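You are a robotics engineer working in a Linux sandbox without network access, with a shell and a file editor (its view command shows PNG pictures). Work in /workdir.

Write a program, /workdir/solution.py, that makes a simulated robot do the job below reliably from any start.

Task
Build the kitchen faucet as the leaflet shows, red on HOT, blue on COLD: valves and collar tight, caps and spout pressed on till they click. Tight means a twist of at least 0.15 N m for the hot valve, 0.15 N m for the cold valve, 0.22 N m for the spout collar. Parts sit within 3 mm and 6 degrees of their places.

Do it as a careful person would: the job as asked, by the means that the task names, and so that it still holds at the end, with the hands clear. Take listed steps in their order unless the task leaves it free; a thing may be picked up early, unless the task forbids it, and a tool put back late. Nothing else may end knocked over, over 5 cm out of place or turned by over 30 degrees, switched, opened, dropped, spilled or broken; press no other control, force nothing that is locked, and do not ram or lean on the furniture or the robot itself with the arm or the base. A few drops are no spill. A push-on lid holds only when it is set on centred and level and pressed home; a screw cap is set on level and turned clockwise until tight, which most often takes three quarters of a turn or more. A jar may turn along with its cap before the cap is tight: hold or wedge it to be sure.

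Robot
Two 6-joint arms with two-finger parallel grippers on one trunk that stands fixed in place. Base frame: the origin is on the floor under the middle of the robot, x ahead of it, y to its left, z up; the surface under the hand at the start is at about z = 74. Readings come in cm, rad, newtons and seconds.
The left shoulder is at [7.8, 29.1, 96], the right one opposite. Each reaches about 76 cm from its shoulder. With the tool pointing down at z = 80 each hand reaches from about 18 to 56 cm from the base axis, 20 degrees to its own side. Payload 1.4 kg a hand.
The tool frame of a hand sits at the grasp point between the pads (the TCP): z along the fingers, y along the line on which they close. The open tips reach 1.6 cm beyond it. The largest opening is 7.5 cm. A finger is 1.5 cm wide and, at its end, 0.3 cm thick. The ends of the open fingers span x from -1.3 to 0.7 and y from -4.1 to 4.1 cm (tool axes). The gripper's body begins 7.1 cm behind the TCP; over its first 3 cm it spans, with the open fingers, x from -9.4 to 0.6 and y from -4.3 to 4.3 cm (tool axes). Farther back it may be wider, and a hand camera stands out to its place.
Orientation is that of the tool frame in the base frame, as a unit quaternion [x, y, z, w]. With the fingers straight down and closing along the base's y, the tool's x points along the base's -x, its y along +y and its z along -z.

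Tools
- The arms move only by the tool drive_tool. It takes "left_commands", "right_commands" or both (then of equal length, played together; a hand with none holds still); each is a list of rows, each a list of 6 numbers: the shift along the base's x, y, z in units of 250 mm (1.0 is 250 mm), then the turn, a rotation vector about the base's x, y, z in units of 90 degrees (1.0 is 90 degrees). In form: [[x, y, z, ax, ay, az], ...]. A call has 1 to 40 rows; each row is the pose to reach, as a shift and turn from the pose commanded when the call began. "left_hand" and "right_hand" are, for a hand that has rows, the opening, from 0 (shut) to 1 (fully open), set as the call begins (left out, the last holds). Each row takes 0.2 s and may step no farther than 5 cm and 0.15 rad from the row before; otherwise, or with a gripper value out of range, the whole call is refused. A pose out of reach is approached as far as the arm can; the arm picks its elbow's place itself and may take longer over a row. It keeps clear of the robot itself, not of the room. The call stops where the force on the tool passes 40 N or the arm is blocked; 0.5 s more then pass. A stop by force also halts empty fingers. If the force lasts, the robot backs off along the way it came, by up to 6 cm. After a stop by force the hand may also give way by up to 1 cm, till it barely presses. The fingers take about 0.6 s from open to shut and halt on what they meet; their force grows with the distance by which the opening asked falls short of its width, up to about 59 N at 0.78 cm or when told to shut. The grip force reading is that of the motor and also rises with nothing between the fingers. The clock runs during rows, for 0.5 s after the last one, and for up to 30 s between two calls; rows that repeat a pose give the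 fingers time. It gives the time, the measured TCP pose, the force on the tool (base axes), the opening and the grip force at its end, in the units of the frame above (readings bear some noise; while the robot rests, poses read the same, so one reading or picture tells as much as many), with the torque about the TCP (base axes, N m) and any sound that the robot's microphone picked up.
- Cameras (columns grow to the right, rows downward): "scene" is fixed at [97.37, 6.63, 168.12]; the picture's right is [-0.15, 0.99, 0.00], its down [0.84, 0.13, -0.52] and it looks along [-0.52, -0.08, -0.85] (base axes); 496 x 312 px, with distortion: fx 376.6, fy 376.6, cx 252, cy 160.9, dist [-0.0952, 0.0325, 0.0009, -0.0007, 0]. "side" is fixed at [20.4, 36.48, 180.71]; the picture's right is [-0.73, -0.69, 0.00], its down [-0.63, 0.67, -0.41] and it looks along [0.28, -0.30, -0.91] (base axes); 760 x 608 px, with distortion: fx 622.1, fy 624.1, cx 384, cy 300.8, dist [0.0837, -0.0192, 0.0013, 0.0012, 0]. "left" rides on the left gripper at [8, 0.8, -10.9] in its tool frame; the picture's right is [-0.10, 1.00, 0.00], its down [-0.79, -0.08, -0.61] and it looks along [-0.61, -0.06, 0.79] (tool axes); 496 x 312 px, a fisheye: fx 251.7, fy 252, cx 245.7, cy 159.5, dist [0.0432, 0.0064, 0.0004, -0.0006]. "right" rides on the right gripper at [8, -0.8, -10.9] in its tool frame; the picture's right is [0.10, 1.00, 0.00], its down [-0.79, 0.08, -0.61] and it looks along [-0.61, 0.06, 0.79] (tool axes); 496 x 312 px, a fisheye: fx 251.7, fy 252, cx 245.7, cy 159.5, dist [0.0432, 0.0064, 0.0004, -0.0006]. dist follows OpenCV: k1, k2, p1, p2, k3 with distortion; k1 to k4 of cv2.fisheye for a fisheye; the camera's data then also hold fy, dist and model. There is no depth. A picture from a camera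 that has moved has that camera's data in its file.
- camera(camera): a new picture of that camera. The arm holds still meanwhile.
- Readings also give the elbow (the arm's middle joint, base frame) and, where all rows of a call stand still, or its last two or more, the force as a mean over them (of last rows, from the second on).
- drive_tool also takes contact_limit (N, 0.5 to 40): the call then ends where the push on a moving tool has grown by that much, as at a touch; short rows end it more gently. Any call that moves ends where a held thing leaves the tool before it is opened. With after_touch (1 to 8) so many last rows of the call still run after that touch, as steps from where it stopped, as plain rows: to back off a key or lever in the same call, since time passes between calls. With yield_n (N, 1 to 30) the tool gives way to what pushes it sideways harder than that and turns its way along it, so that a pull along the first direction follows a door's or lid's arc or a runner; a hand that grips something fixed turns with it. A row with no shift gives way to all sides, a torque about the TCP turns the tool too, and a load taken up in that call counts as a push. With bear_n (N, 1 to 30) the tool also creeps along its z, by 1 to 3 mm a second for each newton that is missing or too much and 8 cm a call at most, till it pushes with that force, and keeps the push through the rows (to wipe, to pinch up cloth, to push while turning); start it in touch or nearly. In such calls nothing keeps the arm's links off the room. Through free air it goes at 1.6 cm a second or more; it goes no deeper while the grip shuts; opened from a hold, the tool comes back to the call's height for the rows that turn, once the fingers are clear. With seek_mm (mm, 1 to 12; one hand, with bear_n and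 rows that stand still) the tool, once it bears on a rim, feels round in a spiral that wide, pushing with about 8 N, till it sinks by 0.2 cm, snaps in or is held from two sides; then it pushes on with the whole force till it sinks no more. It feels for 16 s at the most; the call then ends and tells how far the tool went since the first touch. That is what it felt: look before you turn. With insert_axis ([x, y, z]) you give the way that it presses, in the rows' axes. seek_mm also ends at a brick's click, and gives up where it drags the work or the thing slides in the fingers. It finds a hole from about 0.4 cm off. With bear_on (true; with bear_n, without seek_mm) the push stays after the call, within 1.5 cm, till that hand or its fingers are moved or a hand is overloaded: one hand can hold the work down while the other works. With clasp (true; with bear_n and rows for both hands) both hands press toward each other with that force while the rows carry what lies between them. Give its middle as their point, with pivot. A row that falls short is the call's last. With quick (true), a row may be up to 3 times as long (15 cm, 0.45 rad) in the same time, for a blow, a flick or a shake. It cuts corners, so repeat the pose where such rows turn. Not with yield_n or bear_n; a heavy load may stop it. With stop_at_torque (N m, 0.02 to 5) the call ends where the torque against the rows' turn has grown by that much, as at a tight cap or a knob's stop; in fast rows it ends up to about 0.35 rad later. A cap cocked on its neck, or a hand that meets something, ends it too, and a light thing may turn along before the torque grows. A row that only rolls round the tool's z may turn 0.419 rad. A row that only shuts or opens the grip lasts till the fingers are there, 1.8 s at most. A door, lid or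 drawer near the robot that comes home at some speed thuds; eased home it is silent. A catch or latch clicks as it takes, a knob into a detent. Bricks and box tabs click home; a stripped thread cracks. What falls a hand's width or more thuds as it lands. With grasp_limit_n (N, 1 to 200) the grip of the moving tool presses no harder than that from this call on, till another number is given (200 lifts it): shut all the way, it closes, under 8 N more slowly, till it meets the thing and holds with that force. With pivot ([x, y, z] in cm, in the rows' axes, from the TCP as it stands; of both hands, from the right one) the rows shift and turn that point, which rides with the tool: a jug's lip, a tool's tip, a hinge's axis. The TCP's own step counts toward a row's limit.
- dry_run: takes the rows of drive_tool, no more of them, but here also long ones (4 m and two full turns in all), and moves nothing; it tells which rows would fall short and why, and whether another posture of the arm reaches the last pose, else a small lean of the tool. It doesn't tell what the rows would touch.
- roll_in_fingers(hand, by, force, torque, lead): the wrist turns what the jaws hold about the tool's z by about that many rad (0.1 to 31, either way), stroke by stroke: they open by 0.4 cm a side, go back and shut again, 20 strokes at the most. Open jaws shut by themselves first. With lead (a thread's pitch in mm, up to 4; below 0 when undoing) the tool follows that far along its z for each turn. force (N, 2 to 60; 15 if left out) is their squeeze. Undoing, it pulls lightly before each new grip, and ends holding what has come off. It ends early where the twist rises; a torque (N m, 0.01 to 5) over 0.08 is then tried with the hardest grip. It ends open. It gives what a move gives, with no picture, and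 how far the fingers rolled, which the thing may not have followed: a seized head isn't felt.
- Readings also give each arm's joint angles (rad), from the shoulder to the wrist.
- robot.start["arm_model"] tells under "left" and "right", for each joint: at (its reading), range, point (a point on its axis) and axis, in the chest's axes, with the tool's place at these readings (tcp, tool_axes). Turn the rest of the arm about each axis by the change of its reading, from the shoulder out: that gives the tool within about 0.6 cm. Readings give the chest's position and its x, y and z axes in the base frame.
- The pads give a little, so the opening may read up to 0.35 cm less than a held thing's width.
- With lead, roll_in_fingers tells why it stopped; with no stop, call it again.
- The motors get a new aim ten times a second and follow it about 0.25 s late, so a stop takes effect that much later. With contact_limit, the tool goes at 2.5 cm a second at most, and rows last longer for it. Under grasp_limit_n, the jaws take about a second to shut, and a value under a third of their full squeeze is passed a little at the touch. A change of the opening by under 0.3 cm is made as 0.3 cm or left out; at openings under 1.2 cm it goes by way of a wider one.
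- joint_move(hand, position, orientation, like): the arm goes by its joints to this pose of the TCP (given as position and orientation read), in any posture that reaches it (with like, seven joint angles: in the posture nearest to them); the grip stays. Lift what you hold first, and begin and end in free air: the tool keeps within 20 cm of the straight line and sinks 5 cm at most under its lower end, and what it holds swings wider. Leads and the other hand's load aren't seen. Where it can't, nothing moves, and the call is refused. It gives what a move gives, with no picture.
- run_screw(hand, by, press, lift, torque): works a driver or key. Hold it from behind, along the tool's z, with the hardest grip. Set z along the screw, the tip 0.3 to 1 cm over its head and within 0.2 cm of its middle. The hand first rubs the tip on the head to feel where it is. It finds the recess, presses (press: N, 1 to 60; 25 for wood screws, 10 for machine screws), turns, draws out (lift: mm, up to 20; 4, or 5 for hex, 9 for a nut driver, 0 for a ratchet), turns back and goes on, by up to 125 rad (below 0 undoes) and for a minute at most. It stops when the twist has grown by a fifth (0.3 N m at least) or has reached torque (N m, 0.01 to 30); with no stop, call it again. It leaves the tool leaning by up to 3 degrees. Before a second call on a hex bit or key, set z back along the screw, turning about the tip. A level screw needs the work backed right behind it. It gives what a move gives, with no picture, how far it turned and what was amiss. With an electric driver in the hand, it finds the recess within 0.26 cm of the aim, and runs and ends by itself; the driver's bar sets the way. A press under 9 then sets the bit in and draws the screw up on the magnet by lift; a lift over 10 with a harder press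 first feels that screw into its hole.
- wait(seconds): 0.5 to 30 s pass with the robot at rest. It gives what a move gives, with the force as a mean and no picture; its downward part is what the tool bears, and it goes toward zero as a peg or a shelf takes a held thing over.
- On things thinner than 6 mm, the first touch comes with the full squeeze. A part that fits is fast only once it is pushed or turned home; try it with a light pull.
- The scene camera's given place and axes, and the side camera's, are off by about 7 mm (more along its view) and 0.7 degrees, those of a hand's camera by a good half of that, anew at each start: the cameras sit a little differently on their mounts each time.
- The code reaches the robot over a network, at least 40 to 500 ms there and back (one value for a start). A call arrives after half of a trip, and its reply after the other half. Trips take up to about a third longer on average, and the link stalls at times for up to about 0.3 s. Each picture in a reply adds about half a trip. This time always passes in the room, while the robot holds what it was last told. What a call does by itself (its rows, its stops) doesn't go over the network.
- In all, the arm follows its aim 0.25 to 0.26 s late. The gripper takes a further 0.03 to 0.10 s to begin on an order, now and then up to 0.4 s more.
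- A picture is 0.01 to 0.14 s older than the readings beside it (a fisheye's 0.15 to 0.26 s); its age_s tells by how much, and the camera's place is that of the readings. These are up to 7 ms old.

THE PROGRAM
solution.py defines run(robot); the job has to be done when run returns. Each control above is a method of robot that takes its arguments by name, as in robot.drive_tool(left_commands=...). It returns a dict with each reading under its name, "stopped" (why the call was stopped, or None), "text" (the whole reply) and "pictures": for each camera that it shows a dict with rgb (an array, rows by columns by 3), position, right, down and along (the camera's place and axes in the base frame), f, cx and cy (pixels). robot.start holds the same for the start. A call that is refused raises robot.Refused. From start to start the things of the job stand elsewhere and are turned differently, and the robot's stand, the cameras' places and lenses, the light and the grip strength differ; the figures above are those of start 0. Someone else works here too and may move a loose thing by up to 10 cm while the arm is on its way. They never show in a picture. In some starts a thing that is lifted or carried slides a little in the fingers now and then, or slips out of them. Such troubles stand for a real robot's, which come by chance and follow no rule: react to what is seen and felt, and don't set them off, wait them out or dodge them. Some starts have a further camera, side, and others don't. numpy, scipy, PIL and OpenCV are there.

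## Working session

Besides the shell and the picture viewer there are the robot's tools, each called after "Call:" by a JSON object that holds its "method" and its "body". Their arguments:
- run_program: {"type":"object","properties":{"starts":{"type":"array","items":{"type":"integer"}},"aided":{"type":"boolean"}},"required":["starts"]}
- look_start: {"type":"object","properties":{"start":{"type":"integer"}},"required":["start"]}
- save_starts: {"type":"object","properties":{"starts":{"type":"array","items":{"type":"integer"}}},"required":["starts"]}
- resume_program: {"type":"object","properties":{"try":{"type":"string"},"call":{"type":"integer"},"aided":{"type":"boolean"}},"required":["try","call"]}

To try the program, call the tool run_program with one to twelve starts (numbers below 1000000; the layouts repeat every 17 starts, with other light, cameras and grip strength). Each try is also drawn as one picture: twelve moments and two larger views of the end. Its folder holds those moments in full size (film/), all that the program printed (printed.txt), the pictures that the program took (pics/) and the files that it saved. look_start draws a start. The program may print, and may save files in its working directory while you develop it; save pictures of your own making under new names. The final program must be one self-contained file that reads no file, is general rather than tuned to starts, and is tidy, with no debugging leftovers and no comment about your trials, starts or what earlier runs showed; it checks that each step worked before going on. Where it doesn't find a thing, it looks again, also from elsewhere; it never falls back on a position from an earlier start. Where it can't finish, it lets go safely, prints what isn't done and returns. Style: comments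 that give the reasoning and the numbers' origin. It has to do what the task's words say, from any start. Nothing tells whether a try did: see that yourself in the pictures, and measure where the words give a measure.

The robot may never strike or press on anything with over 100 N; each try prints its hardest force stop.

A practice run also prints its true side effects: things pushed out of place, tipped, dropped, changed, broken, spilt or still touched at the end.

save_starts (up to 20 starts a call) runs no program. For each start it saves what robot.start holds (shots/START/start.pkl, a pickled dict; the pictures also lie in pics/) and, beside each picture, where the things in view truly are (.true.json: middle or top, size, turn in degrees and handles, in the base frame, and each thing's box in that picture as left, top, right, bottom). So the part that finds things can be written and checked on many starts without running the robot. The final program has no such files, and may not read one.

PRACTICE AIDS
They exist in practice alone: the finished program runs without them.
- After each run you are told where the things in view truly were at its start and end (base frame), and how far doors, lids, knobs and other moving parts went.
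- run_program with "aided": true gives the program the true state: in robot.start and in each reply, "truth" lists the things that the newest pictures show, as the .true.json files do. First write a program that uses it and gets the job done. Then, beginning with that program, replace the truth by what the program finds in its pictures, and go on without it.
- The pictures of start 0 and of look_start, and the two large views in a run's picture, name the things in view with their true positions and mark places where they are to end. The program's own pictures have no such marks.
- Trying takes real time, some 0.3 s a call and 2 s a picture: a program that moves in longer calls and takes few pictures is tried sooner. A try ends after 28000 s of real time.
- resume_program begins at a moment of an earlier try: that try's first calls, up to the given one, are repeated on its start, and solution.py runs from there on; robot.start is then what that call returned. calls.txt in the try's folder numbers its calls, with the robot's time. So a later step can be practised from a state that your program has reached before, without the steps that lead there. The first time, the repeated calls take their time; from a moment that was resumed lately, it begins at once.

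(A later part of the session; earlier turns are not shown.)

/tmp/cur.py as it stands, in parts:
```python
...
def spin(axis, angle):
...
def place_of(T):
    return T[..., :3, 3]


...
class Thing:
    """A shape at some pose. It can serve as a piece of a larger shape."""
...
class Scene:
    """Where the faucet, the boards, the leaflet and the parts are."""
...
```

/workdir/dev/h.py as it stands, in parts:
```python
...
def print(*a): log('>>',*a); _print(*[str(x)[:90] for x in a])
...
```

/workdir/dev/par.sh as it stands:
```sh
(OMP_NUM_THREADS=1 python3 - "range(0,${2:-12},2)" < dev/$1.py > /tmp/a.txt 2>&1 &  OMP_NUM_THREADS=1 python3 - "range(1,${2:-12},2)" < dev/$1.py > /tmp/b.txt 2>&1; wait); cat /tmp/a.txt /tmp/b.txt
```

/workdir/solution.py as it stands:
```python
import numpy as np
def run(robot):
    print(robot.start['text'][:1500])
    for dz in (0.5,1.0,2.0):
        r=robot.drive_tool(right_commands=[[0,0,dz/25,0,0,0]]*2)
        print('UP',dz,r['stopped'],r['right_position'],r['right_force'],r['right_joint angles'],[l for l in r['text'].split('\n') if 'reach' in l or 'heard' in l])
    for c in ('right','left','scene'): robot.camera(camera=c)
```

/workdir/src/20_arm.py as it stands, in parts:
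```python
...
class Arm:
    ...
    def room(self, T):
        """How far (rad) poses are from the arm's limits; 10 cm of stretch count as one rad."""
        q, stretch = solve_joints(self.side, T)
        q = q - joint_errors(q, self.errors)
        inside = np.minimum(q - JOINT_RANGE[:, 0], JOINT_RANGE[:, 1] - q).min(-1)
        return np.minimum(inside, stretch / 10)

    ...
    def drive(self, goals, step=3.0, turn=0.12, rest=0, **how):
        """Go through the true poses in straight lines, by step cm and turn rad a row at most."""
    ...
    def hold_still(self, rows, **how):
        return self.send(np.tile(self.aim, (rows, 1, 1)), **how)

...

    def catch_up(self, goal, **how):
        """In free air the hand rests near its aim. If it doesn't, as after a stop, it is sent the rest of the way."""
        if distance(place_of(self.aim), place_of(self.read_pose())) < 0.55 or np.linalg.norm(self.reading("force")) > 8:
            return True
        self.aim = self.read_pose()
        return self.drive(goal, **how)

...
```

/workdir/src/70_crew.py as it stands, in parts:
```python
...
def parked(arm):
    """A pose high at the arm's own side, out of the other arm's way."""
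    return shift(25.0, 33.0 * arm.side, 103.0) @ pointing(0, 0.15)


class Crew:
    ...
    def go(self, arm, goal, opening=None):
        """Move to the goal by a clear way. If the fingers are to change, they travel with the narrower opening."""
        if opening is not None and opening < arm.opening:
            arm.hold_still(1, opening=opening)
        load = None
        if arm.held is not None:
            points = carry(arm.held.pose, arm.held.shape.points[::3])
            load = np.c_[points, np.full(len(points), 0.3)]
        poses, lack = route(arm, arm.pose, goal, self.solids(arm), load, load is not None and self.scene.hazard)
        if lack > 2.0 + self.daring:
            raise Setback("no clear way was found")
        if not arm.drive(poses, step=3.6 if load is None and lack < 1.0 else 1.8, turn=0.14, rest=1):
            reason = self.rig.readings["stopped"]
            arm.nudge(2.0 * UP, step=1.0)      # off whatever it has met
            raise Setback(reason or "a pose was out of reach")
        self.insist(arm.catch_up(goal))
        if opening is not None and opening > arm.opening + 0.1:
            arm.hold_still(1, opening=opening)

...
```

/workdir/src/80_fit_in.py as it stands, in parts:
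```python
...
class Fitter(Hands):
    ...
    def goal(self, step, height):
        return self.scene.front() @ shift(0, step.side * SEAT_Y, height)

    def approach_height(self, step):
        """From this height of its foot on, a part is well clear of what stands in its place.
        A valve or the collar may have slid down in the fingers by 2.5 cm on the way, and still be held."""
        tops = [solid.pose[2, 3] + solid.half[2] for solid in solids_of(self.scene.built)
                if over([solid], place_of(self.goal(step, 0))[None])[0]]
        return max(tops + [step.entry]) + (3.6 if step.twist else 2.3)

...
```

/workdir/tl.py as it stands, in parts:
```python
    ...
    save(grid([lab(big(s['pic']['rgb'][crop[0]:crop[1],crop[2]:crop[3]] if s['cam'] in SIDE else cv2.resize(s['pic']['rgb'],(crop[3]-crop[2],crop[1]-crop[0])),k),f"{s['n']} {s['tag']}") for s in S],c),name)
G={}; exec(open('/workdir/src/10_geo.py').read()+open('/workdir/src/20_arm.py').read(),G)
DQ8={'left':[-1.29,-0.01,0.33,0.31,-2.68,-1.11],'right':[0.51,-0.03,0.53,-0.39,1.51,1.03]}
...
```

```bash
cd /workdir && python3 - <<'E'
f='src/20_arm.py'
s=open(f).read()
s=s.replace('''    def catch_up(self, goal, **how):''','''    def unbend(self):
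        """With a joint at its end most moves fall short, so turn the tool to where the arm has more room."""
        if self.room(self.pose) < 0.02:
            turns = self.pose @ np.array([spin(axis, angle) for axis in (X, Y, Z) for angle in (-0.12, 0.12)])
            self.drive(turns[self.room(turns).argmax()])

    def catch_up(self, goal, **how):''')
open(f,'w').write(s)
f='src/70_crew.py'
s=open(f).read()
s=s.replace('''            arm.hold_still(1, opening=opening)
        load = None
''','''            arm.hold_still(1, opening=opening)
        arm.unbend()
        load = None
''')
open(f,'w').write(s)
E
cat src/*.py > solution.py; cat >> solution.py <<'E'
import pickle
def run(robot):
    class R:
        Refused=robot.Refused
        start=dict(robot.start,pictures={c:robot.camera(camera=c)['pictures'][c] for c in SIDES})
        def __getattr__(s,n): return getattr(robot,n)
    j=Job(R()); D=pickle.load(open('/workdir/v/cache143.pkl','rb')); BY={k.name:k for k in PARTS}
    for a in j.arms: a.errors,a.fingertips=D['cal'][a.name]
    F,sb,vb,lf,L,B,h=D['scene']; s=j.scene=Scene(F); s.spout_board,s.valve_board,s.leaflet,s.hot_is_left=sb,vb,lf,h
    s.built=[Thing(t.kind,j.goal(t,t.seated)) for t in STEPS[:5]]
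    a=j.arms[1]; a.opening=0.0; print('room',a.room(a.pose))
    try: j.go(a,parked(a)); print('went',place_of(a.pose),a.width)
    except Setback as e: print('setback',e,place_of(a.pose))
E
```

```text
(no output)
```

Call:
{"method": "resume_program", "body": {"try": "042_start143", "call": 817}}

```text
start 143: the program ran to its end; ended at 1227 s after 5 calls; force stops 0; side effects: mixer shroud is still touched; picture: runs/046_start143/film.png
truly, at the start (base frame, cm): jumper washer middle [33.4, 24.8, 75.4], turned 8.0 degrees; valve shroud middle [22.2, 10.2, 76.6], turned 2.0 degrees; cross handle middle [51.5, -15.0, 74.8], turned -171.0 degrees; jumper washer middle [31.8, 14.6, 75.4], turned -60.0 degrees; valve shroud middle [32.8, 36.4, 76.6], turned 98.0 degrees; cross handle middle [31.6, -36.7, 74.8], turned 120.0 degrees; spout seal middle [25.3, -23.2, 74.2], turned 2.0 degrees; hot valve middle [39.6, 13.6, 75.3], turned -172.0 degrees; hot index cap middle [19.8, -29.2, 74.8], turned -9.0 degrees; cold valve middle [24.5, 33.4, 75.3], turned 115.0 degrees; cold index cap middle [33.6, 7.2, 74.8], turned -135.0 degrees; spout collar middle [33.0, -2.5, 75.7], turned 41.0 degrees; swan neck spout middle [51.5, -39.1, 83.5], turned -90.0 degrees; valve board middle [46.5, 24.0, 75.2], turned -90.0 degrees; spout board middle [50.7, -36.1, 75.6], turned -90.0 degrees
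truly, at the end (base frame, cm): valve shroud middle [25.9, -32.3, 100.1], turned -61.0 degrees; cross handle middle [26.0, 2.3, 74.8], turned -89.0 degrees; valve shroud middle [43.6, 5.1, 81.0], turned 67.0 degrees; cross handle middle [31.6, -36.7, 74.8], turned 120.0 degrees; spout seal middle [25.3, -23.2, 74.2], turned 2.0 degrees; hot valve middle [43.5, 5.2, 82.8], turned -105.0 degrees; hot index cap middle [19.8, -29.2, 74.8], turned -9.0 degrees; cold valve middle [43.5, -15.2, 82.8], turned 135.0 degrees; cold index cap middle [33.6, 7.2, 74.8], turned -135.0 degrees; spout collar middle [33.0, -2.5, 75.7], turned 41.0 degrees; swan neck spout middle [51.5, -39.1, 83.5], turned -90.0 degrees; valve board middle [46.5, 24.0, 75.2], turned -90.0 degrees; spout board middle [50.7, -36.1, 75.6], turned -90.0 degrees
room -0.032570685941461175
went [ 25.00451278 -32.9362076  102.93736893] 4.1
```

```bash
cd /workdir && cat dev/p4.py | head -30; sh dev/par.sh p4 17 > /tmp/p4_before.txt; python3 - <<'E'
f='src/80_fit_in.py'
s=open(f).read()
s=s.replace("A valve or the collar may have slid down in the fingers by 2.5 cm on the way, and still be held.","A valve, a shroud or the collar may have slid down in the fingers by 2.5 cm on the way, and still be held.")
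s=s.replace("(3.6 if step.twist else 2.3)","(3.6 if step.twist or step.kind is SHROUD else 2.3)")
open(f,'w').write(s)
E
sh dev/par.sh p4 17 > /tmp/p4_after.txt; diff /tmp/p4_before.txt /tmp/p4_after.txt | cut -c1-330 | head -50
```

```text
from dv import *
# whole plan for every layout with true places: cost of each step's moves in order
for i in eval(sys.argv[1]):
    S,A=true_scene(i); j=Job.__new__(Job); j.arms=list(A.values()); j.rig=j.arms[0].rig; j.scene=S; j.unseen=[]; j.shunned=[]; line=f'{i}: '
    class Stop(Exception): pass
    def fetch(step,for_later=False):
        global line
        part=j.candidates(step)[0]; m=j.next_move(part,step,for_later); line+=f'[fwd {step.name} {m.cost:.1f} risk {m.risk:.1f}] '; part.pose=m.rest; raise Stop
    j.fetch=fetch
    for step in STEPS:
        try: j.bring_forward(step)
        except Stop: pass
    for step in STEPS:
        part=j.candidates(step)[0]; cs=[]
        for k in range(4):
            m=j.next_move(part,step); cs.append(round(float(m.cost),1)); line+=f"<RISK {step.name} {m.risk:.1f}> "*bool(m.risk>4)
            if m.rest is None: break
            part.pose=m.rest
        S.loose.remove(part); S.built.append(Thing(step.kind,j.goal(step,step.seated)))
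        if max(cs)>4 or len(cs)>2: line+=f'{step.name} {cs} | '
    print(line,flush=True)
```

```bash
cd /workdir && cat src/*.py > solution.py && cp solution.py sol_047_clean.py && python3 -m pyflakes solution.py 2>&1 | head; python3 - <<'E'
import ast,builtins,symtable
src=open('solution.py').read(); t=symtable.symtable(src,'s','exec'); top={s.get_name() for s in t.get_symbols() if s.is_assigned() or s.is_imported() or s.is_namespace()}|set(dir(builtins))
def walk(t):
    for s in t.get_symbols():
        if s.is_global() and s.is_referenced() and s.get_name() not in top: print('undefined',s.get_name(),t.get_name())
    for c in t.get_children(): walk(c)
walk(t); print(len(src.splitlines()),max(map(len,src.splitlines())))
E
diff sol_042_clean.py solution.py | grep -c '^[<>]'
```

```text
python3.13: No module named pyflakes
2767 145
53
```

Call:
{"method": "run_program", "body": {"starts": [147,148,149,150,151,152,153,154,155,156,157,158]}}

```text
start 147: the program ran to its end; ended at 1937 s after 1258 calls; force stops 0; side effects: none; picture: runs/047_start147/film.png
truly, at the start (base frame, cm): jumper washer middle [44.9, 21.3, 75.4], turned -151.0 degrees; valve shroud middle [33.2, 27.0, 76.6], turned -96.0 degrees; cross handle middle [40.1, -14.9, 74.8], turned 51.0 degrees; jumper washer middle [38.8, 24.4, 75.4], turned -149.0 degrees; valve shroud middle [39.2, 4.6, 76.6], turned -147.0 degrees; cross handle middle [36.1, -28.9, 74.8], turned 1.0 degrees; spout seal middle [70.9, -34.3, 74.9], turned 156.0 degrees; hot valve middle [39.8, 32.0, 75.3], turned -80.0 degrees; hot index cap middle [57.6, 20.1, 74.8], turned -42.0 degrees; cold valve middle [65.6, 39.5, 75.4], turned 83.0 degrees; cold index cap middle [32.6, -10.9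, 74.8], turned -58.0 degrees; spout collar middle [35.6, -3.0, 75.7], turned 130.0 degrees; swan neck spout middle [63.1, -30.1, 83.5], turned -80.0 degrees; spout board middle [61.8, -27.3, 75.6], turned -80.0 degrees; valve board middle [61.9, 31.3, 75.2], turned -97.0 degrees
truly, at the end (base frame, cm): valve shroud middle [53.5, 10.1, 81.0], turned -95.0 degrees; cross handle middle [53.5, 10.2, 84.4], turned 87.0 degrees; valve shroud middle [53.4, -10.2, 81.0], turned -163.0 degrees; cross handle middle [53.5, -10.2, 84.4], turned 1.0 degrees; spout seal middle [53.5, 0.0, 78.6], turned -173.0 degrees; hot index cap middle [53.5, 10.1, 86.0], turned -56.0 degrees; cold valve middle [53.5, -10.2, 82.8], turned -16.0 degrees; cold index cap middle [53.5, -10.2, 86.0], turned -75.0 degrees; spout collar middle [53.5, 0.0, 81.3], turned -178.0 degrees; swan neck spout middle [48.0, 0.0, 90.1], turned -90.0 degrees; valve board middle [61.3, 30.9, 75.2], turned -93.0 degrees
Setback: the hot valve doesn't show where it should
The faucet is built.

start 148: the program ran to its end; ended at 1915 s after 1194 calls; force stops 0; side effects: none; picture: runs/047_start148/film.png
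truly, at the start (base frame, cm): jumper washer middle [37.3, 24.4, 75.4], turned 73.0 degrees; valve shroud middle [39.2, 15.4, 76.6], turned 154.0 degrees; cross handle middle [33.7, -3.9, 74.8], turned -87.0 degrees; jumper washer middle [40.1, 41.8, 75.4], turned 43.0 degrees; valve shroud middle [44.4, 2.9, 76.6], turned 134.0 degrees; cross handle middle [42.5, -9.3, 74.8], turned 22.0 degrees; spout seal middle [48.1, -24.4, 75.2], turned 166.0 degrees; hot valve middle [42.8, 25.8, 75.3], turned 89.0 degrees; hot index cap middle [38.4, 4.3, 74.8], turned 133.0 degrees; cold valve middle [31.1, 16.5, 75.3], turned 171.0 degrees; cold index cap middle [60.7, 22.4, 74.8], turned -74.0 degrees; spout collar middle [65.0, -13.9, 75.7], turned -117.0 degrees; swan neck spout middle [49.3, -31.5, 83.5], turned -86.0 degrees; spout board middle [48.2, -28.6, 75.6], turned -86.0 degrees; valve board middle [56.5, 34.0, 75.2], turned -90.0 degrees
truly, at the end (base frame, cm): jumper washer middle [53.4, -5.2, 80.2], turned 53.0 degrees; valve shroud middle [53.5, 15.2, 81.0], turned 168.0 degrees; cross handle middle [53.5, 15.2, 84.4], turned 2.0 degrees; jumper washer middle [53.5, 15.1, 80.2], turned 15.0 degrees; valve shroud middle [53.5, -5.1, 81.0], turned 117.0 degrees; cross handle middle [53.5, -5.2, 84.4], turned -2.0 degrees; spout seal middle [53.5, 5.0, 78.6], turned -165.0 degrees; hot valve middle [53.5, 15.1, 82.8], turned 163.0 degrees; hot index cap middle [53.5, 15.1, 86.0], turned 162.0 degrees; cold valve middle [53.5, -5.2, 82.8], turned 44.0 degrees; cold index cap middle [53.5, -5.2, 86.0], turned -76.0 degrees; spout collar middle [53.5, 5.0, 81.3], turned 122.0 degrees; swan neck spout middle [48.0, 4.9, 90.1], turned -90.0 degrees; spout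 board middle [47.3, -28.3, 75.6], turned -86.0 degrees; valve board middle [56.5, 34.0, 75.2], turned -90.0 degrees
Setback: stopped in row 5 (left hand): the held thing left the tool; the commanded pose is now the measured one
The faucet is built.

start 149: the program ran to its end; ended at 1796 s after 1138 calls; force stops 0; side effects: none; picture: runs/047_start149/film.png
truly, at the start (base frame, cm): jumper washer middle [59.0, 13.8, 75.4], turned -20.0 degrees; valve shroud middle [35.8, 22.9, 76.6], turned -103.0 degrees; cross handle middle [45.0, 6.2, 74.8], turned -171.0 degrees; jumper washer middle [42.1, 25.9, 75.4], turned 132.0 degrees; valve shroud middle [37.9, 36.8, 76.6], turned -150.0 degrees; cross handle middle [41.6, -16.5, 74.8], turned 32.0 degrees; spout seal middle [42.4, 0.5, 74.2], turned -100.0 degrees; hot valve middle [63.4, -7.5, 75.3], turned -25.0 degrees; hot index cap middle [38.6, -28.0, 74.8], turned -129.0 degrees; cold valve middle [28.1, 21.9, 75.3], turned -171.0 degrees; cold index cap middle [37.2, 10.1, 74.8], turned 95.0 degrees; spout collar middle [44.0, 14.1, 75.7], turned 41.0 degrees; swan neck spout middle [58.5, -41.1, 83.5], turned -105.0 degrees; valve board middle [56.5, 24.0, 75.2], turned -90.0 degrees
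truly, at the end (base frame, cm): jumper washer middle [53.5, -15.2, 80.2], turned -30.0 degrees; valve shroud middle [53.5, -15.2, 81.0], turned -149.0 degrees; cross handle middle [53.5, 5.2, 84.4], turned 178.0 degrees; jumper washer middle [53.4, 5.2, 80.2], turned 102.0 degrees; valve shroud middle [53.5, 5.2, 81.0], turned 179.0 degrees; cross handle middle [53.5, -15.2, 84.4], turned 2.0 degrees; spout seal middle [53.5, -5.0, 78.6], turned 179.0 degrees; hot valve middle [53.5, 5.1, 82.8], turned 150.0 degrees; hot index cap middle [53.5, 5.1, 86.0], turned -97.0 degrees; cold valve middle [53.5, -15.2, 82.8], turned 146.0 degrees; cold index cap middle [53.5, -15.2, 86.0], turned 49.0 degrees; spout collar middle [53.5, -5.0, 81.3], turned 148.0 degrees; swan neck spout middle [48.0, -5.2, 90.1], turned -88.0 degrees; valve board middle [56.5, 24.0, 75.2], turned -90.0 degrees; spout board middle [57.6, -37.5, 75.6], turned -105.0 degrees
The faucet is built.

start 150: the program ran to its end; ended at 2258 s after 1179 calls; force stops 0; side effects: none; picture: runs/047_start150/film.png
truly, at the start (base frame, cm): jumper washer middle [33.4, 29.2, 75.4], turned 166.0 degrees; valve shroud middle [32.6, 20.8, 76.6], turned 109.0 degrees; cross handle middle [32.3, 3.9, 74.8], turned -94.0 degrees; jumper washer middle [53.9, 4.5, 75.4], turned -143.0 degrees; valve shroud middle [24.5, 29.7, 76.6], turned 96.0 degrees; cross handle middle [28.4, -27.7, 74.8], turned -130.0 degrees; spout seal middle [23.2, 2.8, 74.2], turned -90.0 degrees; hot valve middle [53.5, 16.0, 75.3], turned -26.0 degrees; hot index cap middle [47.9, -20.2, 74.8], turned 135.0 degrees; cold valve middle [24.4, 15.5, 75.3], turned 162.0 degrees; cold index cap middle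 [34.1, -7.2, 74.8], turned 60.0 degrees; spout collar middle [21.6, 8.8, 75.7], turned 173.0 degrees; swan neck spout middle [46.8, -36.5, 83.5], turned -104.0 degrees; valve board middle [46.5, 29.0, 75.2], turned -90.0 degrees; spout board middle [46.7, -33.4, 75.6], turned -104.0 degrees
truly, at the end (base frame, cm): jumper washer middle [43.5, 10.1, 80.2], turned 139.0 degrees; valve shroud middle [43.5, -10.1, 81.0], turned 67.0 degrees; cross handle middle [43.5, 10.1, 84.4], turned 1.0 degrees; jumper washer middle [43.4, -10.1, 80.2], turned -153.0 degrees; valve shroud middle [43.5, 10.1, 81.0], turned -156.0 degrees; cross handle middle [43.5, -10.1, 84.4], turned -178.0 degrees; spout seal middle [43.5, -0.1, 78.6], turned -89.0 degrees; hot valve middle [43.5, 10.2, 82.8], turned 165.0 degrees; hot index cap middle [43.5, 10.2, 86.0], turned 167.0 degrees; cold valve middle [43.5, -10.2, 82.8], turned -165.0 degrees; cold index cap middle [43.5, -10.2, 86.0], turned 48.0 degrees; spout collar middle [43.5, 0.0, 81.3], turned -94.0 degrees; swan neck spout middle [38.0, -0.1, 90.1], turned -89.0 degrees; valve board middle [46.5, 29.0, 75.2], turned -90.0 degrees; spout board middle [46.0, -33.1, 75.6], turned -105.0 degrees
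Setback: the cold valve isn't where it was
The faucet is built.

start 151: the program ran to its end; ended at 1706 s after 1163 calls; force stops 0; side effects: none; picture: runs/047_start151/film.png
truly, at the start (base frame, cm): jumper washer middle [57.2, 33.9, 75.4], turned -25.0 degrees; valve shroud middle [37.0, 34.2, 76.6], turned 122.0 degrees; cross handle middle [55.8, -7.2, 74.8], turned -117.0 degrees; jumper washer middle [24.5, 27.7, 75.4], turned 70.0 degrees; valve shroud middle [32.8, 23.4, 76.6], turned 2.0 degrees; cross handle middle [23.8, -10.5, 74.8], turned 73.0 degrees; spout seal middle [28.2, -21.1, 74.2], turned 28.0 degrees; hot valve middle [59.0, 28.7, 75.3], turned -180.0 degrees; hot index cap middle [28.9, 0.1, 74.8], turned 162.0 degrees; cold valve middle [48.0, 23.0, 76.3], turned -26.0 degrees; cold index cap middle [34.4, -13.1, 74.8], turned 2.0 degrees; spout collar middle [28.0, 13.9, 75.7], turned 33.0 degrees; swan neck spout middle [54.3, -32.5, 83.5], turned -90.0 degrees; valve board middle [45.5, 29.1, 75.2], turned -90.0 degrees; spout board middle [53.5, -29.5, 75.6], turned -90.0 degrees
truly, at the end (base frame, cm): jumper washer middle [43.5, 10.1, 80.2], turned -58.0 degrees; valve shroud middle [43.6, 10.2, 81.0], turned 75.0 degrees; cross handle middle [43.5, 10.1, 84.4], turned -93.0 degrees; jumper washer middle [43.5, -10.2, 80.2], turned 117.0 degrees; valve shroud middle [43.5, -10.1, 81.0], turned -1.0 degrees; cross handle middle [43.5, -10.1, 84.4], turned -2.0 degrees; spout seal middle [43.5, 0.0, 78.6], turned -31.0 degrees; hot valve middle [43.5, 10.2, 82.8], turned -106.0 degrees; hot index cap middle [43.5, 10.2, 86.0], turned -169.0 degrees; cold valve middle [43.5, -10.2, 82.8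], turned 150.0 degrees; cold index cap middle [43.5, -10.2, 86.0], turned -57.0 degrees; spout collar middle [43.5, 0.0, 81.3], turned 153.0 degrees; swan neck spout middle [38.0, -0.1, 90.1], turned -89.0 degrees; valve board middle [45.5, 29.0, 75.2], turned -90.0 degrees; spout board middle [52.9, -29.5, 75.6], turned -91.0 degrees
truly, parts that move: tea box lid turns from 0 (shut) to 150 (open) degrees: -0 at the start, -0 to -0 on the way, -0 at the end
The faucet is built.

start 152: the program ran to its end; ended at 3068 s after 2337 calls; force stops 0; side effects: none; picture: runs/047_start152/film.png
truly, at the start (base frame, cm): jumper washer middle [63.0, 21.3, 75.4], turned 58.0 degrees; valve shroud middle [39.8, 21.9, 76.6], turned -68.0 degrees; cross handle middle [41.3, -6.4, 74.8], turned 2.0 degrees; jumper washer middle [43.5, 29.5, 75.4], turned 111.0 degrees; valve shroud middle [41.1, 37.3, 76.6], turned 41.0 degrees; cross handle middle [33.6, -15.6, 74.8], turned -58.0 degrees; spout seal middle [32.7, -2.6, 74.2], turned -7.0 degrees; hot valve middle [54.5, 45.5, 75.3], turned 36.0 degrees; hot index cap middle [67.2, -10.7, 74.8], turned 96.0 degrees; cold valve middle [29.0, 20.0, 75.3], turned -94.0 degrees; cold index cap middle [39.1, 1.7, 74.8], turned 163.0 degrees; spout collar middle [39.6, 14.5, 75.7], turned -124.0 degrees; swan neck spout middle [56.9, -29.4, 83.5], turned -72.0 degrees; valve board middle [56.5, 34.0, 75.2], turned -90.0 degrees; spout board middle [55.2, -26.8, 75.6], turned -72.0 degrees
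truly, at the end (base frame, cm): jumper washer middle [53.5, -5.2, 80.2], turned 44.0 degrees; valve shroud middle [53.5, -5.1, 81.0], turned -83.0 degrees; cross handle middle [53.5, 15.1, 84.4], turned 92.0 degrees; jumper washer middle [53.5, 15.1, 80.2], turned 95.0 degrees; valve shroud middle [53.6, 15.2, 81.0], turned 26.0 degrees; cross handle middle [53.5, -5.2, 84.4], turned 179.0 degrees; spout seal middle [53.5, 5.0, 78.6], turned 14.0 degrees; hot valve middle [53.5, 15.1, 82.8], turned 89.0 degrees; hot index cap middle [53.5, 15.1, 86.0], turned 107.0 degrees; cold valve middle [53.5, -5.2, 82.8], turned 150.0 degrees; cold index cap middle [53.5, -5.2, 86.0], turned 148.0 degrees; spout collar middle [53.5, 5.0, 81.3], turned 139.0 degrees; swan neck spout middle [48.0, 5.0, 90.1], turned -91.0 degrees; spout board middle [53.7, -26.2, 75.6], turned -73.0 degrees; valve board middle [56.5, 34.0, 75.2], turned -90.0 degrees
Setback: the hot valve doesn't show where it should
Setback: the cold shroud doesn't go in
Setback: the hot cap doesn't sit well
The faucet is built.

start 153: the program ran to its end; ended at 2238 s after 1546 calls; force stops 1, the hardest at 40 N; side effects: none; picture: runs/047_start153/film.png
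truly, at the start (base frame, cm): jumper washer middle [47.2, 17.1, 75.4], turned 38.0 degrees; valve shroud middle [60.0, 43.0, 76.6], turned -166.0 degrees; cross handle middle [33.1, -19.2, 74.8], turned -92.0 degrees; jumper washer middle [49.6, 31.9, 75.4], turned 157.0 degrees; valve shroud middle [33.9, 35.2, 76.6], turned 42.0 degrees; cross handle middle [63.7, 2.5, 74.8], turned -162.0 degrees; spout seal middle [54.6, -19.0, 74.2], turned -76.0 degrees; hot valve middle [69.2, 14.2, 75.3], turned 27.0 degrees; hot index cap middle [58.4, -18.9, 74.8], turned 150.0 degrees; cold valve middle [29.1, 17.0, 75.3], turned 100.0 degrees; cold index cap middle [32.6, -4.6, 74.8], turned 77.0 degrees; spout collar middle [40.0, 24.6, 75.7], turned -15.0 degrees; swan neck spout middle [60.7, -36.0, 83.5], turned -78.0 degrees; valve board middle [56.5, 29.0, 75.2], turned -90.0 degrees; spout board middle [59.2, -33.2, 75.6], turned -78.0 degrees
truly, at the end (base frame, cm): jumper washer middle [53.5, -10.1, 80.2], turned 9.0 degrees; valve shroud middle [53.5, 10.1, 81.0], turned 164.0 degrees; cross handle middle [53.5, -10.2, 84.4], turned -178.0 degrees; valve shroud middle [53.5, -10.1, 81.0], turned -62.0 degrees; cross handle middle [53.5, 10.2, 84.4], turned -87.0 degrees; spout seal middle [53.5, 0.0, 78.6], turned -48.0 degrees; hot valve middle [53.5, 10.1, 82.8], turned -122.0 degrees; hot index cap middle [53.5, 10.1, 86.0], turned -179.0 degrees; cold valve middle [53.5, -10.2, 82.8], turned 120.0 degrees; cold index cap middle [53.5, -10.2, 86.0], turned 60.0 degrees; spout collar middle [53.5, 0.0, 81.3], turned 137.0 degrees; swan neck spout middle [48.0, -0.2, 90.1], turned -88.0 degrees; valve board middle [56.5, 29.0, 75.2], turned -90.0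 degrees; spout board middle [58.5, -33.1, 75.6], turned -78.0 degrees
truly, parts that move: tea box lid turns from 0 (shut) to 150 (open) degrees: -0 at the start, -0 to -0 on the way, -0 at the end
Setback: stopped in row 3 (left hand): the held thing left the tool; the commanded pose is now the measured one
The faucet is built.

start 154: the program ran to its end; ended at 1938 s after 1317 calls; force stops 0; side effects: none; picture: runs/047_start154/film.png
truly, at the start (base frame, cm): jumper washer middle [34.0, 16.5, 75.4], turned -165.0 degrees; valve shroud middle [40.5, 27.2, 76.6], turned -21.0 degrees; cross handle middle [37.8, -12.5, 74.8], turned -20.0 degrees; jumper washer middle [68.9, 29.7, 75.4], turned -19.0 degrees; valve shroud middle [37.7, 40.7, 76.6], turned 148.0 degrees; cross handle middle [28.1, 0.1, 74.8], turned -65.0 degrees; spout seal middle [52.1, -17.0, 74.2], turned 128.0 degrees; hot valve middle [39.9, -1.2, 75.3], turned -71.0 degrees; hot index cap middle [35.3, 8.7, 74.8], turned -102.0 degrees; cold valve middle [32.4, 23.8, 75.3], turned 109.0 degrees; cold index cap middle [41.8, 18.1, 74.8], turned 132.0 degrees; spout collar middle [27.0, -11.0, 75.7], turned 59.0 degrees; swan neck spout middle [44.0, -35.0, 83.5], turned -87.0 degrees; spout board middle [43.0, -32.0, 75.6], turned -87.0 degrees; valve board middle [51.5, 29.0, 75.2], turned -90.0 degrees
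truly, at the end (base frame, cm): jumper washer middle [48.5, -10.1, 80.2], turned 171.0 degrees; valve shroud middle [48.5, -10.1, 81.0], turned -61.0 degrees; cross handle middle [48.5, -10.2, 84.4], turned -2.0 degrees; valve shroud middle [48.5, 10.1, 81.0], turned 105.0 degrees; cross handle middle [48.5, 10.2, 84.4], turned 0.0 degrees; spout seal middle [48.5, 0.0, 78.6], turned -167.0 degrees; hot valve middle [48.5, 10.2, 82.8], turned 135.0 degrees; hot index cap middle [48.5, 10.2, 86.0], turned -99.0 degrees; cold valve middle [48.5, -10.2, 82.8], turned 136.0 degrees; cold index cap middle [48.5, -10.2, 86.0], turned 118.0 degrees; spout collar middle [48.5, 0.0, 81.3], turned 165.0 degrees; swan neck spout middle [43.0, 0.0, 90.1], turned -90.0 degrees; spout board middle [42.3, -31.9, 75.6], turned -87.0 degrees; valve board middle [51.5, 29.0, 75.2], turned -90.0 degrees
truly, parts that move: tea box lid turns from 0 (shut) to 150 (open) degrees: -0 at the start, -0 to -0 on the way, -0 at the end
The faucet is built.

start 155: the program ran to its end; ended at 2246 s after 1141 calls; force stops 0; side effects: none; picture: runs/047_start155/film.png
truly, at the start (base frame, cm): jumper washer middle [32.2, 22.0, 75.4], turned -146.0 degrees; valve shroud middle [26.3, 26.6, 76.6], turned -107.0 degrees; cross handle middle [28.0, -5.8, 74.8], turned -90.0 degrees; jumper washer middle [50.6, 3.6, 75.4], turned -127.0 degrees; valve shroud middle [20.5, -4.6, 76.6], turned -111.0 degrees; cross handle middle [26.3, -17.6, 74.8], turned 41.0 degrees; spout seal middle [48.7, -22.4, 74.2], turned 147.0 degrees; hot valve middle [18.4, 14.5, 75.3], turned -132.0 degrees; hot index cap middle [28.4, 2.9, 74.8], turned -91.0 degrees; cold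 valve middle [47.8, 12.0, 75.3], turned -61.0 degrees; cold index cap middle [21.4, 2.5, 74.8], turned 34.0 degrees; spout collar middle [24.7, -28.2, 75.7], turned -165.0 degrees; swan neck spout middle [41.6, -39.0, 83.5], turned -95.0 degrees; valve board middle [41.5, 24.0, 75.2], turned -90.0 degrees; spout board middle [41.0, -36.0, 75.6], turned -95.0 degrees; faucet leaflet middle [65.6, 2.7, 87.3], turned -88.0 degrees
truly, at the end (base frame, cm): jumper washer middle [38.5, 5.2, 80.2], turned -159.0 degrees; valve shroud middle [38.5, 5.1, 81.0], turned -75.0 degrees; cross handle middle [38.5, 5.1, 84.4], turned 2.0 degrees; jumper washer middle [38.5, -15.2, 80.2], turned -121.0 degrees; valve shroud middle [38.5, -15.1, 81.0], turned 170.0 degrees; cross handle middle [38.5, -15.1, 84.4], turned 90.0 degrees; spout seal middle [38.5, -5.0, 78.6], turned 159.0 degrees; hot valve middle [38.5, 5.2, 82.8], turned 166.0 degrees; hot index cap middle [38.5, 5.2, 86.0], turned -74.0 degrees; cold valve middle [38.5, -15.2, 82.8], turned 89.0 degrees; cold index cap middle [38.5, -15.2, 86.0], turned -70.0 degrees; spout collar middle [38.5, -5.0, 81.3], turned 62.0 degrees; swan neck spout middle [33.0, -5.2, 90.1], turned -88.0 degrees; spout board middle [40.4, -35.7, 75.6], turned -96.0 degrees; valve board middle [41.5, 24.0, 75.2], turned -90.0 degrees
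Setback: stopped in row 3 (left hand): the held thing left the tool; the commanded pose is now the measured one
The faucet is built.

start 156: the program ran to its end; ended at 1784 s after 1135 calls; force stops 0; side effects: none; picture: runs/047_start156/film.png
truly, at the start (base frame, cm): jumper washer middle [31.3, 25.9, 75.4], turned 54.0 degrees; valve shroud middle [55.0, 32.6, 76.6], turned 117.0 degrees; cross handle middle [24.3, -9.7, 74.8], turned -111.0 degrees; jumper washer middle [30.1, 1.4, 75.4], turned 74.0 degrees; valve shroud middle [34.6, 12.1, 76.6], turned 67.0 degrees; cross handle middle [21.6, 1.7, 74.8], turned 96.0 degrees; spout seal middle [38.1, -37.6, 74.2], turned 96.0 degrees; hot valve middle [23.2, 32.3, 75.3], turned -88.0 degrees; hot index cap middle [52.9, 2.0, 74.8], turned -111.0 degrees; cold valve middle [18.9, 23.2, 75.3], turned -172.0 degrees; cold index cap middle [55.4, -3.6, 74.8], turned 75.0 degrees; spout collar middle [24.8, 11.1, 75.7], turned -111.0 degrees; swan neck spout middle [50.4, -33.5, 83.5], turned -69.0 degrees; spout board middle [48.5, -31.0, 75.6], turned -69.0 degrees; valve board middle [46.5, 24.0, 75.2], turned -90.0 degrees
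truly, at the end (base frame, cm): jumper washer middle [43.5, 5.2, 80.2], turned 40.0 degrees; valve shroud middle [43.5, 5.2, 81.0], turned 86.0 degrees; cross handle middle [43.5, -15.2, 84.4], turned 179.0 degrees; jumper washer middle [43.5, -15.1, 80.2], turned 31.0 degrees; valve shroud middle [43.5, -15.2, 81.0], turned 36.0 degrees; cross handle middle [43.5, 5.2, 84.4], turned 1.0 degrees; spout seal middle [43.5, -5.0, 78.6], turned 163.0 degrees; hot valve middle [43.5, 5.2, 82.8], turned 162.0 degrees; hot index cap middle [43.5, 5.2, 86.0], turned -95.0 degrees; cold valve middle [43.5, -15.2, 82.8], turned -6.0 degrees; cold index cap middle [43.5, -15.2, 86.0], turned 75.0 degrees; spout collar middle [43.5, -5.0, 81.3], turned 149.0 degrees; swan neck spout middle [38.0, -5.1, 90.1], turned -89.0 degrees; spout board middle [47.8, -31.0, 75.6], turned -69.0 degrees; valve board middle [46.5, 24.0, 75.2], turned -90.0 degrees
Setback: the handle isn't where it was
The faucet is built.

start 157: the program ran to its end; ended at 1850 s after 1187 calls; force stops 0; side effects: none; picture: runs/047_start157/film.png
truly, at the start (base frame, cm): jumper washer middle [42.2, 32.3, 75.4], turned -42.0 degrees; valve shroud middle [20.2, 29.6, 76.6], turned -154.0 degrees; cross handle middle [30.8, -10.5, 74.8], turned 91.0 degrees; jumper washer middle [29.0, 23.8, 75.4], turned 175.0 degrees; valve shroud middle [33.4, 0.0, 76.6], turned -96.0 degrees; cross handle middle [28.7, 13.7, 74.8], turned 176.0 degrees; spout seal middle [25.0, -2.7, 74.2], turned -153.0 degrees; hot valve middle [61.9, 40.0, 75.3], turned 169.0 degrees; hot index cap middle [56.9, 5.2, 74.8], turned -58.0 degrees; cold valve middle [58.5, 11.2, 75.3], turned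 -167.0 degrees; cold index cap middle [20.2, 7.6, 74.8], turned -137.0 degrees; spout collar middle [55.1, 20.5, 75.7], turned -83.0 degrees; swan neck spout middle [39.9, -31.2, 83.5], turned -75.0 degrees; spout board middle [38.3, -28.5, 75.6], turned -75.0 degrees; valve board middle [53.6, 34.4, 75.2], turned -105.0 degrees
truly, at the end (base frame, cm): valve shroud middle [43.5, 15.1, 81.0], turned -93.0 degrees; cross handle middle [43.5, -5.2, 84.4], turned -1.0 degrees; jumper washer middle [43.5, -5.2, 80.2], turned -169.0 degrees; valve shroud middle [43.5, -5.2, 81.0], turned -109.0 degrees; cross handle middle [43.5, 15.1, 84.4], turned -89.0 degrees; spout seal middle [43.5, 5.0, 78.6], turned -145.0 degrees; hot valve middle [43.5, 15.2, 82.8], turned 76.0 degrees; hot index cap middle [43.5, 15.2, 86.0], turned -73.0 degrees; cold valve middle [43.5, -5.2, 82.8], turned 60.0 degrees; cold index cap middle [43.5, -5.2, 86.0], turned 136.0 degrees; spout collar middle [43.5, 5.0, 81.3], turned 134.0 degrees; swan neck spout middle [38.0, 4.9, 90.1], turned -89.0 degrees; spout board middle [37.5, -28.5, 75.6], turned -75.0 degrees; valve board middle [53.6, 34.4, 75.2], turned -105.0 degrees
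The faucet is built.

start 158: the program ran to its end; ended at 2412 s after 1413 calls; force stops 0; side effects: none; picture: runs/047_start158/film.png
truly, at the start (base frame, cm): jumper washer middle [44.8, 12.0, 75.4], turned 30.0 degrees; valve shroud middle [34.8, 10.8, 76.6], turned -51.0 degrees; cross handle middle [40.2, -16.6, 74.8], turned -163.0 degrees; jumper washer middle [47.6, 30.0, 75.4], turned -95.0 degrees; valve shroud middle [40.4, 24.1, 76.6], turned 156.0 degrees; cross handle middle [44.6, -27.6, 74.8], turned 50.0 degrees; spout seal middle [63.6, -29.9, 75.2], turned -98.0 degrees; hot valve middle [61.5, 32.2, 75.3], turned 141.0 degrees; hot index cap middle [37.0, -34.8, 74.8], turned 173.0 degrees; cold valve middle [29.5, 29.7, 75.3], turned -44.0 degrees; cold index cap middle [61.2, -17.9, 74.8], turned -141.0 degrees; spout collar middle [39.6, -4.1, 75.7], turned -118.0 degrees; swan neck spout middle [67.7, -36.5, 83.5], turned -54.0 degrees; valve board middle [56.5, 24.2, 75.2], turned -83.0 degrees
truly, at the end (base frame, cm): jumper washer middle [53.5, -15.2, 80.2], turned 0.0 degrees; valve shroud middle [53.5, -15.1, 81.0], turned -97.0 degrees; cross handle middle [53.5, 5.2, 84.4], turned -87.0 degrees; valve shroud middle [53.5, 5.1, 81.0], turned 137.0 degrees; cross handle middle [53.5, -15.2, 84.4], turned 92.0 degrees; spout seal middle [53.5, -5.0, 78.6], turned -62.0 degrees; hot valve middle [53.5, 5.1, 82.8], turned 60.0 degrees; hot index cap middle [53.5, 5.1, 86.0], turned -134.0 degrees; cold valve middle [53.5, -15.2, 82.8], turned 90.0 degrees; cold index cap middle [53.5, -15.2, 86.0], turned -143.0 degrees; spout collar middle [53.5, -5.0, 81.3], turned -65.0 degrees; swan neck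 spout middle [48.0, -4.9, 90.1], turned -91.0 degrees; valve board middle [56.5, 24.2, 75.2], turned -83.0 degrees
The faucet is built.
```

```bash
cd /workdir; python3 - <<'E'
import re,glob,os,json
for s in (152,153):
    d=f'runs/047_start{s}'
    print(s,[l.strip() for l in open(d+'/calls.txt') if 'drive_tool' not in l and 'wait' not in l and 'camera' not in l][:5])
    out=[]
    for f in sorted(glob.glob(d+'/pics/*.json'),key=lambda f:int(os.path.basename(f).split('_')[0])):
        j=json.load(open(f)); n=os.path.basename(f)[:-5]
        if 450<int(n.split('_')[0])<1500: out.append(f"{n[:-4 if 'left' in n else -5]}{'L' if 'left' in n else 'R'}({j['position'][0]:.0f},{j['position'][1]:.0f},{j['position'][2]:.0f})")
    print(' '.join(out))
E
```

```text
152 []
454_L(42,3,89) 456_R(42,-26,89) 459_L(41,2,85) 461_R(42,-26,89) 484_L(39,4,85) 486_R(42,-26,89) 566_L(33,38,95) 569_L(39,22,89) 573_L(33,36,89) 586_L(42,18,100) 588_R(53,-9,90) 591_L(42,19,93) 593_R(53,-9,90) 624_L(40,19,94) 626_R(53,-9,90) 630_R(34,7,90) 633_R(24,15,81) 638_L(33,27,96) 641_L(32,9,90) 647_R(32,7,86) 655_R(42,-13,97) 657_L(41,16,89) 660_R(42,-13,90) 662_L(41,16,89) 665_R(42,-13,88) 667_L(41,16,89) 670_R(42,-13,88) 672_L(41,16,89) 717_R(42,-13,87) 719_L(41,16,89) 723_L(55,19,89) 726_R(42,-13,88) 728_L(55,19,89) 731_L(37,13,89) 771_R(42,-13,88) 773_L(37,13,88) 776_L(55,18,91) 779_R(42,-13,87) 781_L(55,18,91) 784_L(36,13,88) 819_R(42,-13,87) 821_L(36,13,88) 824_L(50,18,91) 827_R(42,-13,88) 829_L(50,18,91) 832_L(37,13,89) 835_R(42,-13,88) 837_L(37,13,89) 840_L(50,18,91) 900_R(42,-13,97) 902_L(41,16,88) 905_R(42,-13,89) 907_L(41,16,88) 910_R(42,-13,88) 912_L(41,16,88) 960_R(42,-13,88) 962_L(41,16,88) 965_L(55,25,93) 968_R(42,-13,88) 970_L(55,25,93) 973_L(36,13,89) 1015_R(42,-13,88) 1017_L(36,13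,88) 1020_L(55,24,94) 1024_R(42,-13,88) 1026_L(55,24,94) 1029_L(36,13,88) 1088_R(42,-13,88) 1090_L(36,13,88) 1093_L(55,19,91) 1096_R(42,-13,88) 1099_L(55,19,91) 1102_L(37,13,89) 1184_R(29,-20,99) 1187_R(25,-23,98) 1190_R(34,-9,99) 1193_R(32,-23,95) 1196_R(27,-6,91) 1200_R(22,-21,88) 1210_R(43,-12,99) 1212_L(40,16,89) 1215_R(43,-13,91) 1217_L(40,16,88) 1248_R(41,-14,92) 1250_L(40,16,88) 1254_L(37,3,92) 1257_L(29,-12,89) 1260_L(42,5,88) 1271_L(43,15,98) 1273_R(36,-10,95) 1276_L(43,15,97) 1278_R(36,-10,95) 1307_L(43,15,99) 1309_R(36,-10,95) 1314_R(28,-22,93) 1317_R(23,-4,89) 1321_R(39,-26,87) 1330_R(41,-6,98) 1332_L(38,20,98) 1335_R(42,-7,97) 1337_L(38,20,98) 1340_R(42,-7,97) 1342_L(38,20,98) 1383_R(42,-7,97) 1385_L(38,20,98) 1388_L(39,19,101) 1391_R(42,-7,97) 1393_L(39,19,101) 1396_L(32,17,94) 1399_R(42,-7,97) 1401_L(32,17,94) 1404_L(32,17,94) 1433_R(41,-7,98) 1435_L(32,17,94) 1440_R(57,-22,84) 1444_R(49,-8,88) 1448_R(51,-16,79) 1456_R(44,5,91) 1458_L(38,34,93) 1461_R(44,4,90) 1463_L(38,34,93)
153 []
497_L(49,20,97) 500_L(37,-1,97) 503_L(31,11,86) 508_R(51,-23,95) 511_R(54,-7,100) 514_R(32,-15,86) 517_R(40,-26,99) 521_R(54,-22,94) 524_R(28,-32,99) 527_R(49,-24,99) 530_R(55,-30,94) 533_R(38,-10,99) 536_R(20,-29,99) 539_R(42,-48,100) 542_R(38,-11,98) 545_R(39,-15,101) 549_R(38,-46,103) 552_R(22,-52,97) 555_R(40,-18,98) 558_R(45,-23,98) 562_L(46,36,93) 565_L(28,36,98) 568_L(40,15,101) 571_L(20,33,99) 574_L(40,15,101) 577_L(57,20,86) 581_L(56,27,92) 584_L(45,17,98) 587_L(41,18,98) 590_L(24,22,94) 593_L(22,4,92) 597_L(27,19,92) 607_L(44,-0,89) 609_R(35,-28,91) 612_L(44,-0,87) 614_R(35,-28,91) 633_L(42,2,87) 635_R(35,-28,91) 716_L(43,31,93) 719_L(57,23,84) 723_L(46,44,89) 737_L(43,16,99) 739_R(37,-10,89) 743_L(43,16,92) 745_R(37,-10,89) 779_L(42,17,94) 781_R(37,-9,89) 786_L(25,37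,96) 789_L(31,19,90) 793_L(24,20,83) 804_L(44,-0,95) 806_R(35,-28,92) 809_L(44,-0,88) 811_R(35,-28,92) 882_L(44,-1,87) 884_R(35,-28,92) 887_R(48,-35,103) 890_L(44,-1,88) 892_R(48,-35,103) 895_R(32,-24,89) 943_L(44,-1,87) 945_R(32,-24,89) 948_R(48,-37,100) 951_L(44,-1,88) 953_R(48,-37,100) 956_R(32,-24,89) 1005_L(42,2,89) 1007_R(32,-24,89) 1014_L(49,9,87) 1017_L(46,-0,86) 1021_L(53,17,83) 1049_L(32,38,93) 1052_L(37,21,87) 1055_L(29,36,88) 1068_L(42,11,98) 1070_R(38,-17,98) 1073_L(43,10,97) 1075_R(39,-17,98) 1101_L(42,10,98) 1103_R(39,-17,98) 1107_R(27,-26,93) 1110_R(26,-6,90) 1113_R(33,-31,88) 1127_R(43,-11,98) 1130_L(40,17,98) 1133_R(43,-11,97) 1135_L(40,17,98) 1164_R(43,-11,100) 1166_L(40,17,98) 1171_R(50,-30,93) 1174_R(48,-14,90) 1178_R(43,-24,81) 1187_R(44,0,93) 1189_L(24,22,95) 1192_R(44,0,91) 1194_L(24,22,95) 1214_R(43,-1,93) 1216_L(24,22,95) 1222_R(29,-12,91) 1226_R(25,5,89) 1230_R(23,-14,87) 1240_R(44,-17,97) 1242_L(42,12,94) 1245_R(44,-17,95) 1247_L(42,12,94) 1272_R(43,-17,97) 1274_L(42,12,93) 1279_R(47,-30,88) 1283_R(48,-11,91) 1288_R(42,-24,86) 1304_R(45,-8,92) 1306_L(33,20,96) 1309_R(45,-9,90) 1311_L(33,20,96) 1334_R(43,-10,93) 1336_L(33,20,96) 1340_L(31,29,94) 1343_L(30,11,88) 1347_L(39,25,93) 1358_L(40,4,84) 1360_R(47,-29,95) 1363_L(40,4,81) 1365_R(47,-29,95) 1368_L(41,4,81) 1370_R(47,-29,95) 1407_L(37,4,81) 1409_R(47,-29,95)
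```

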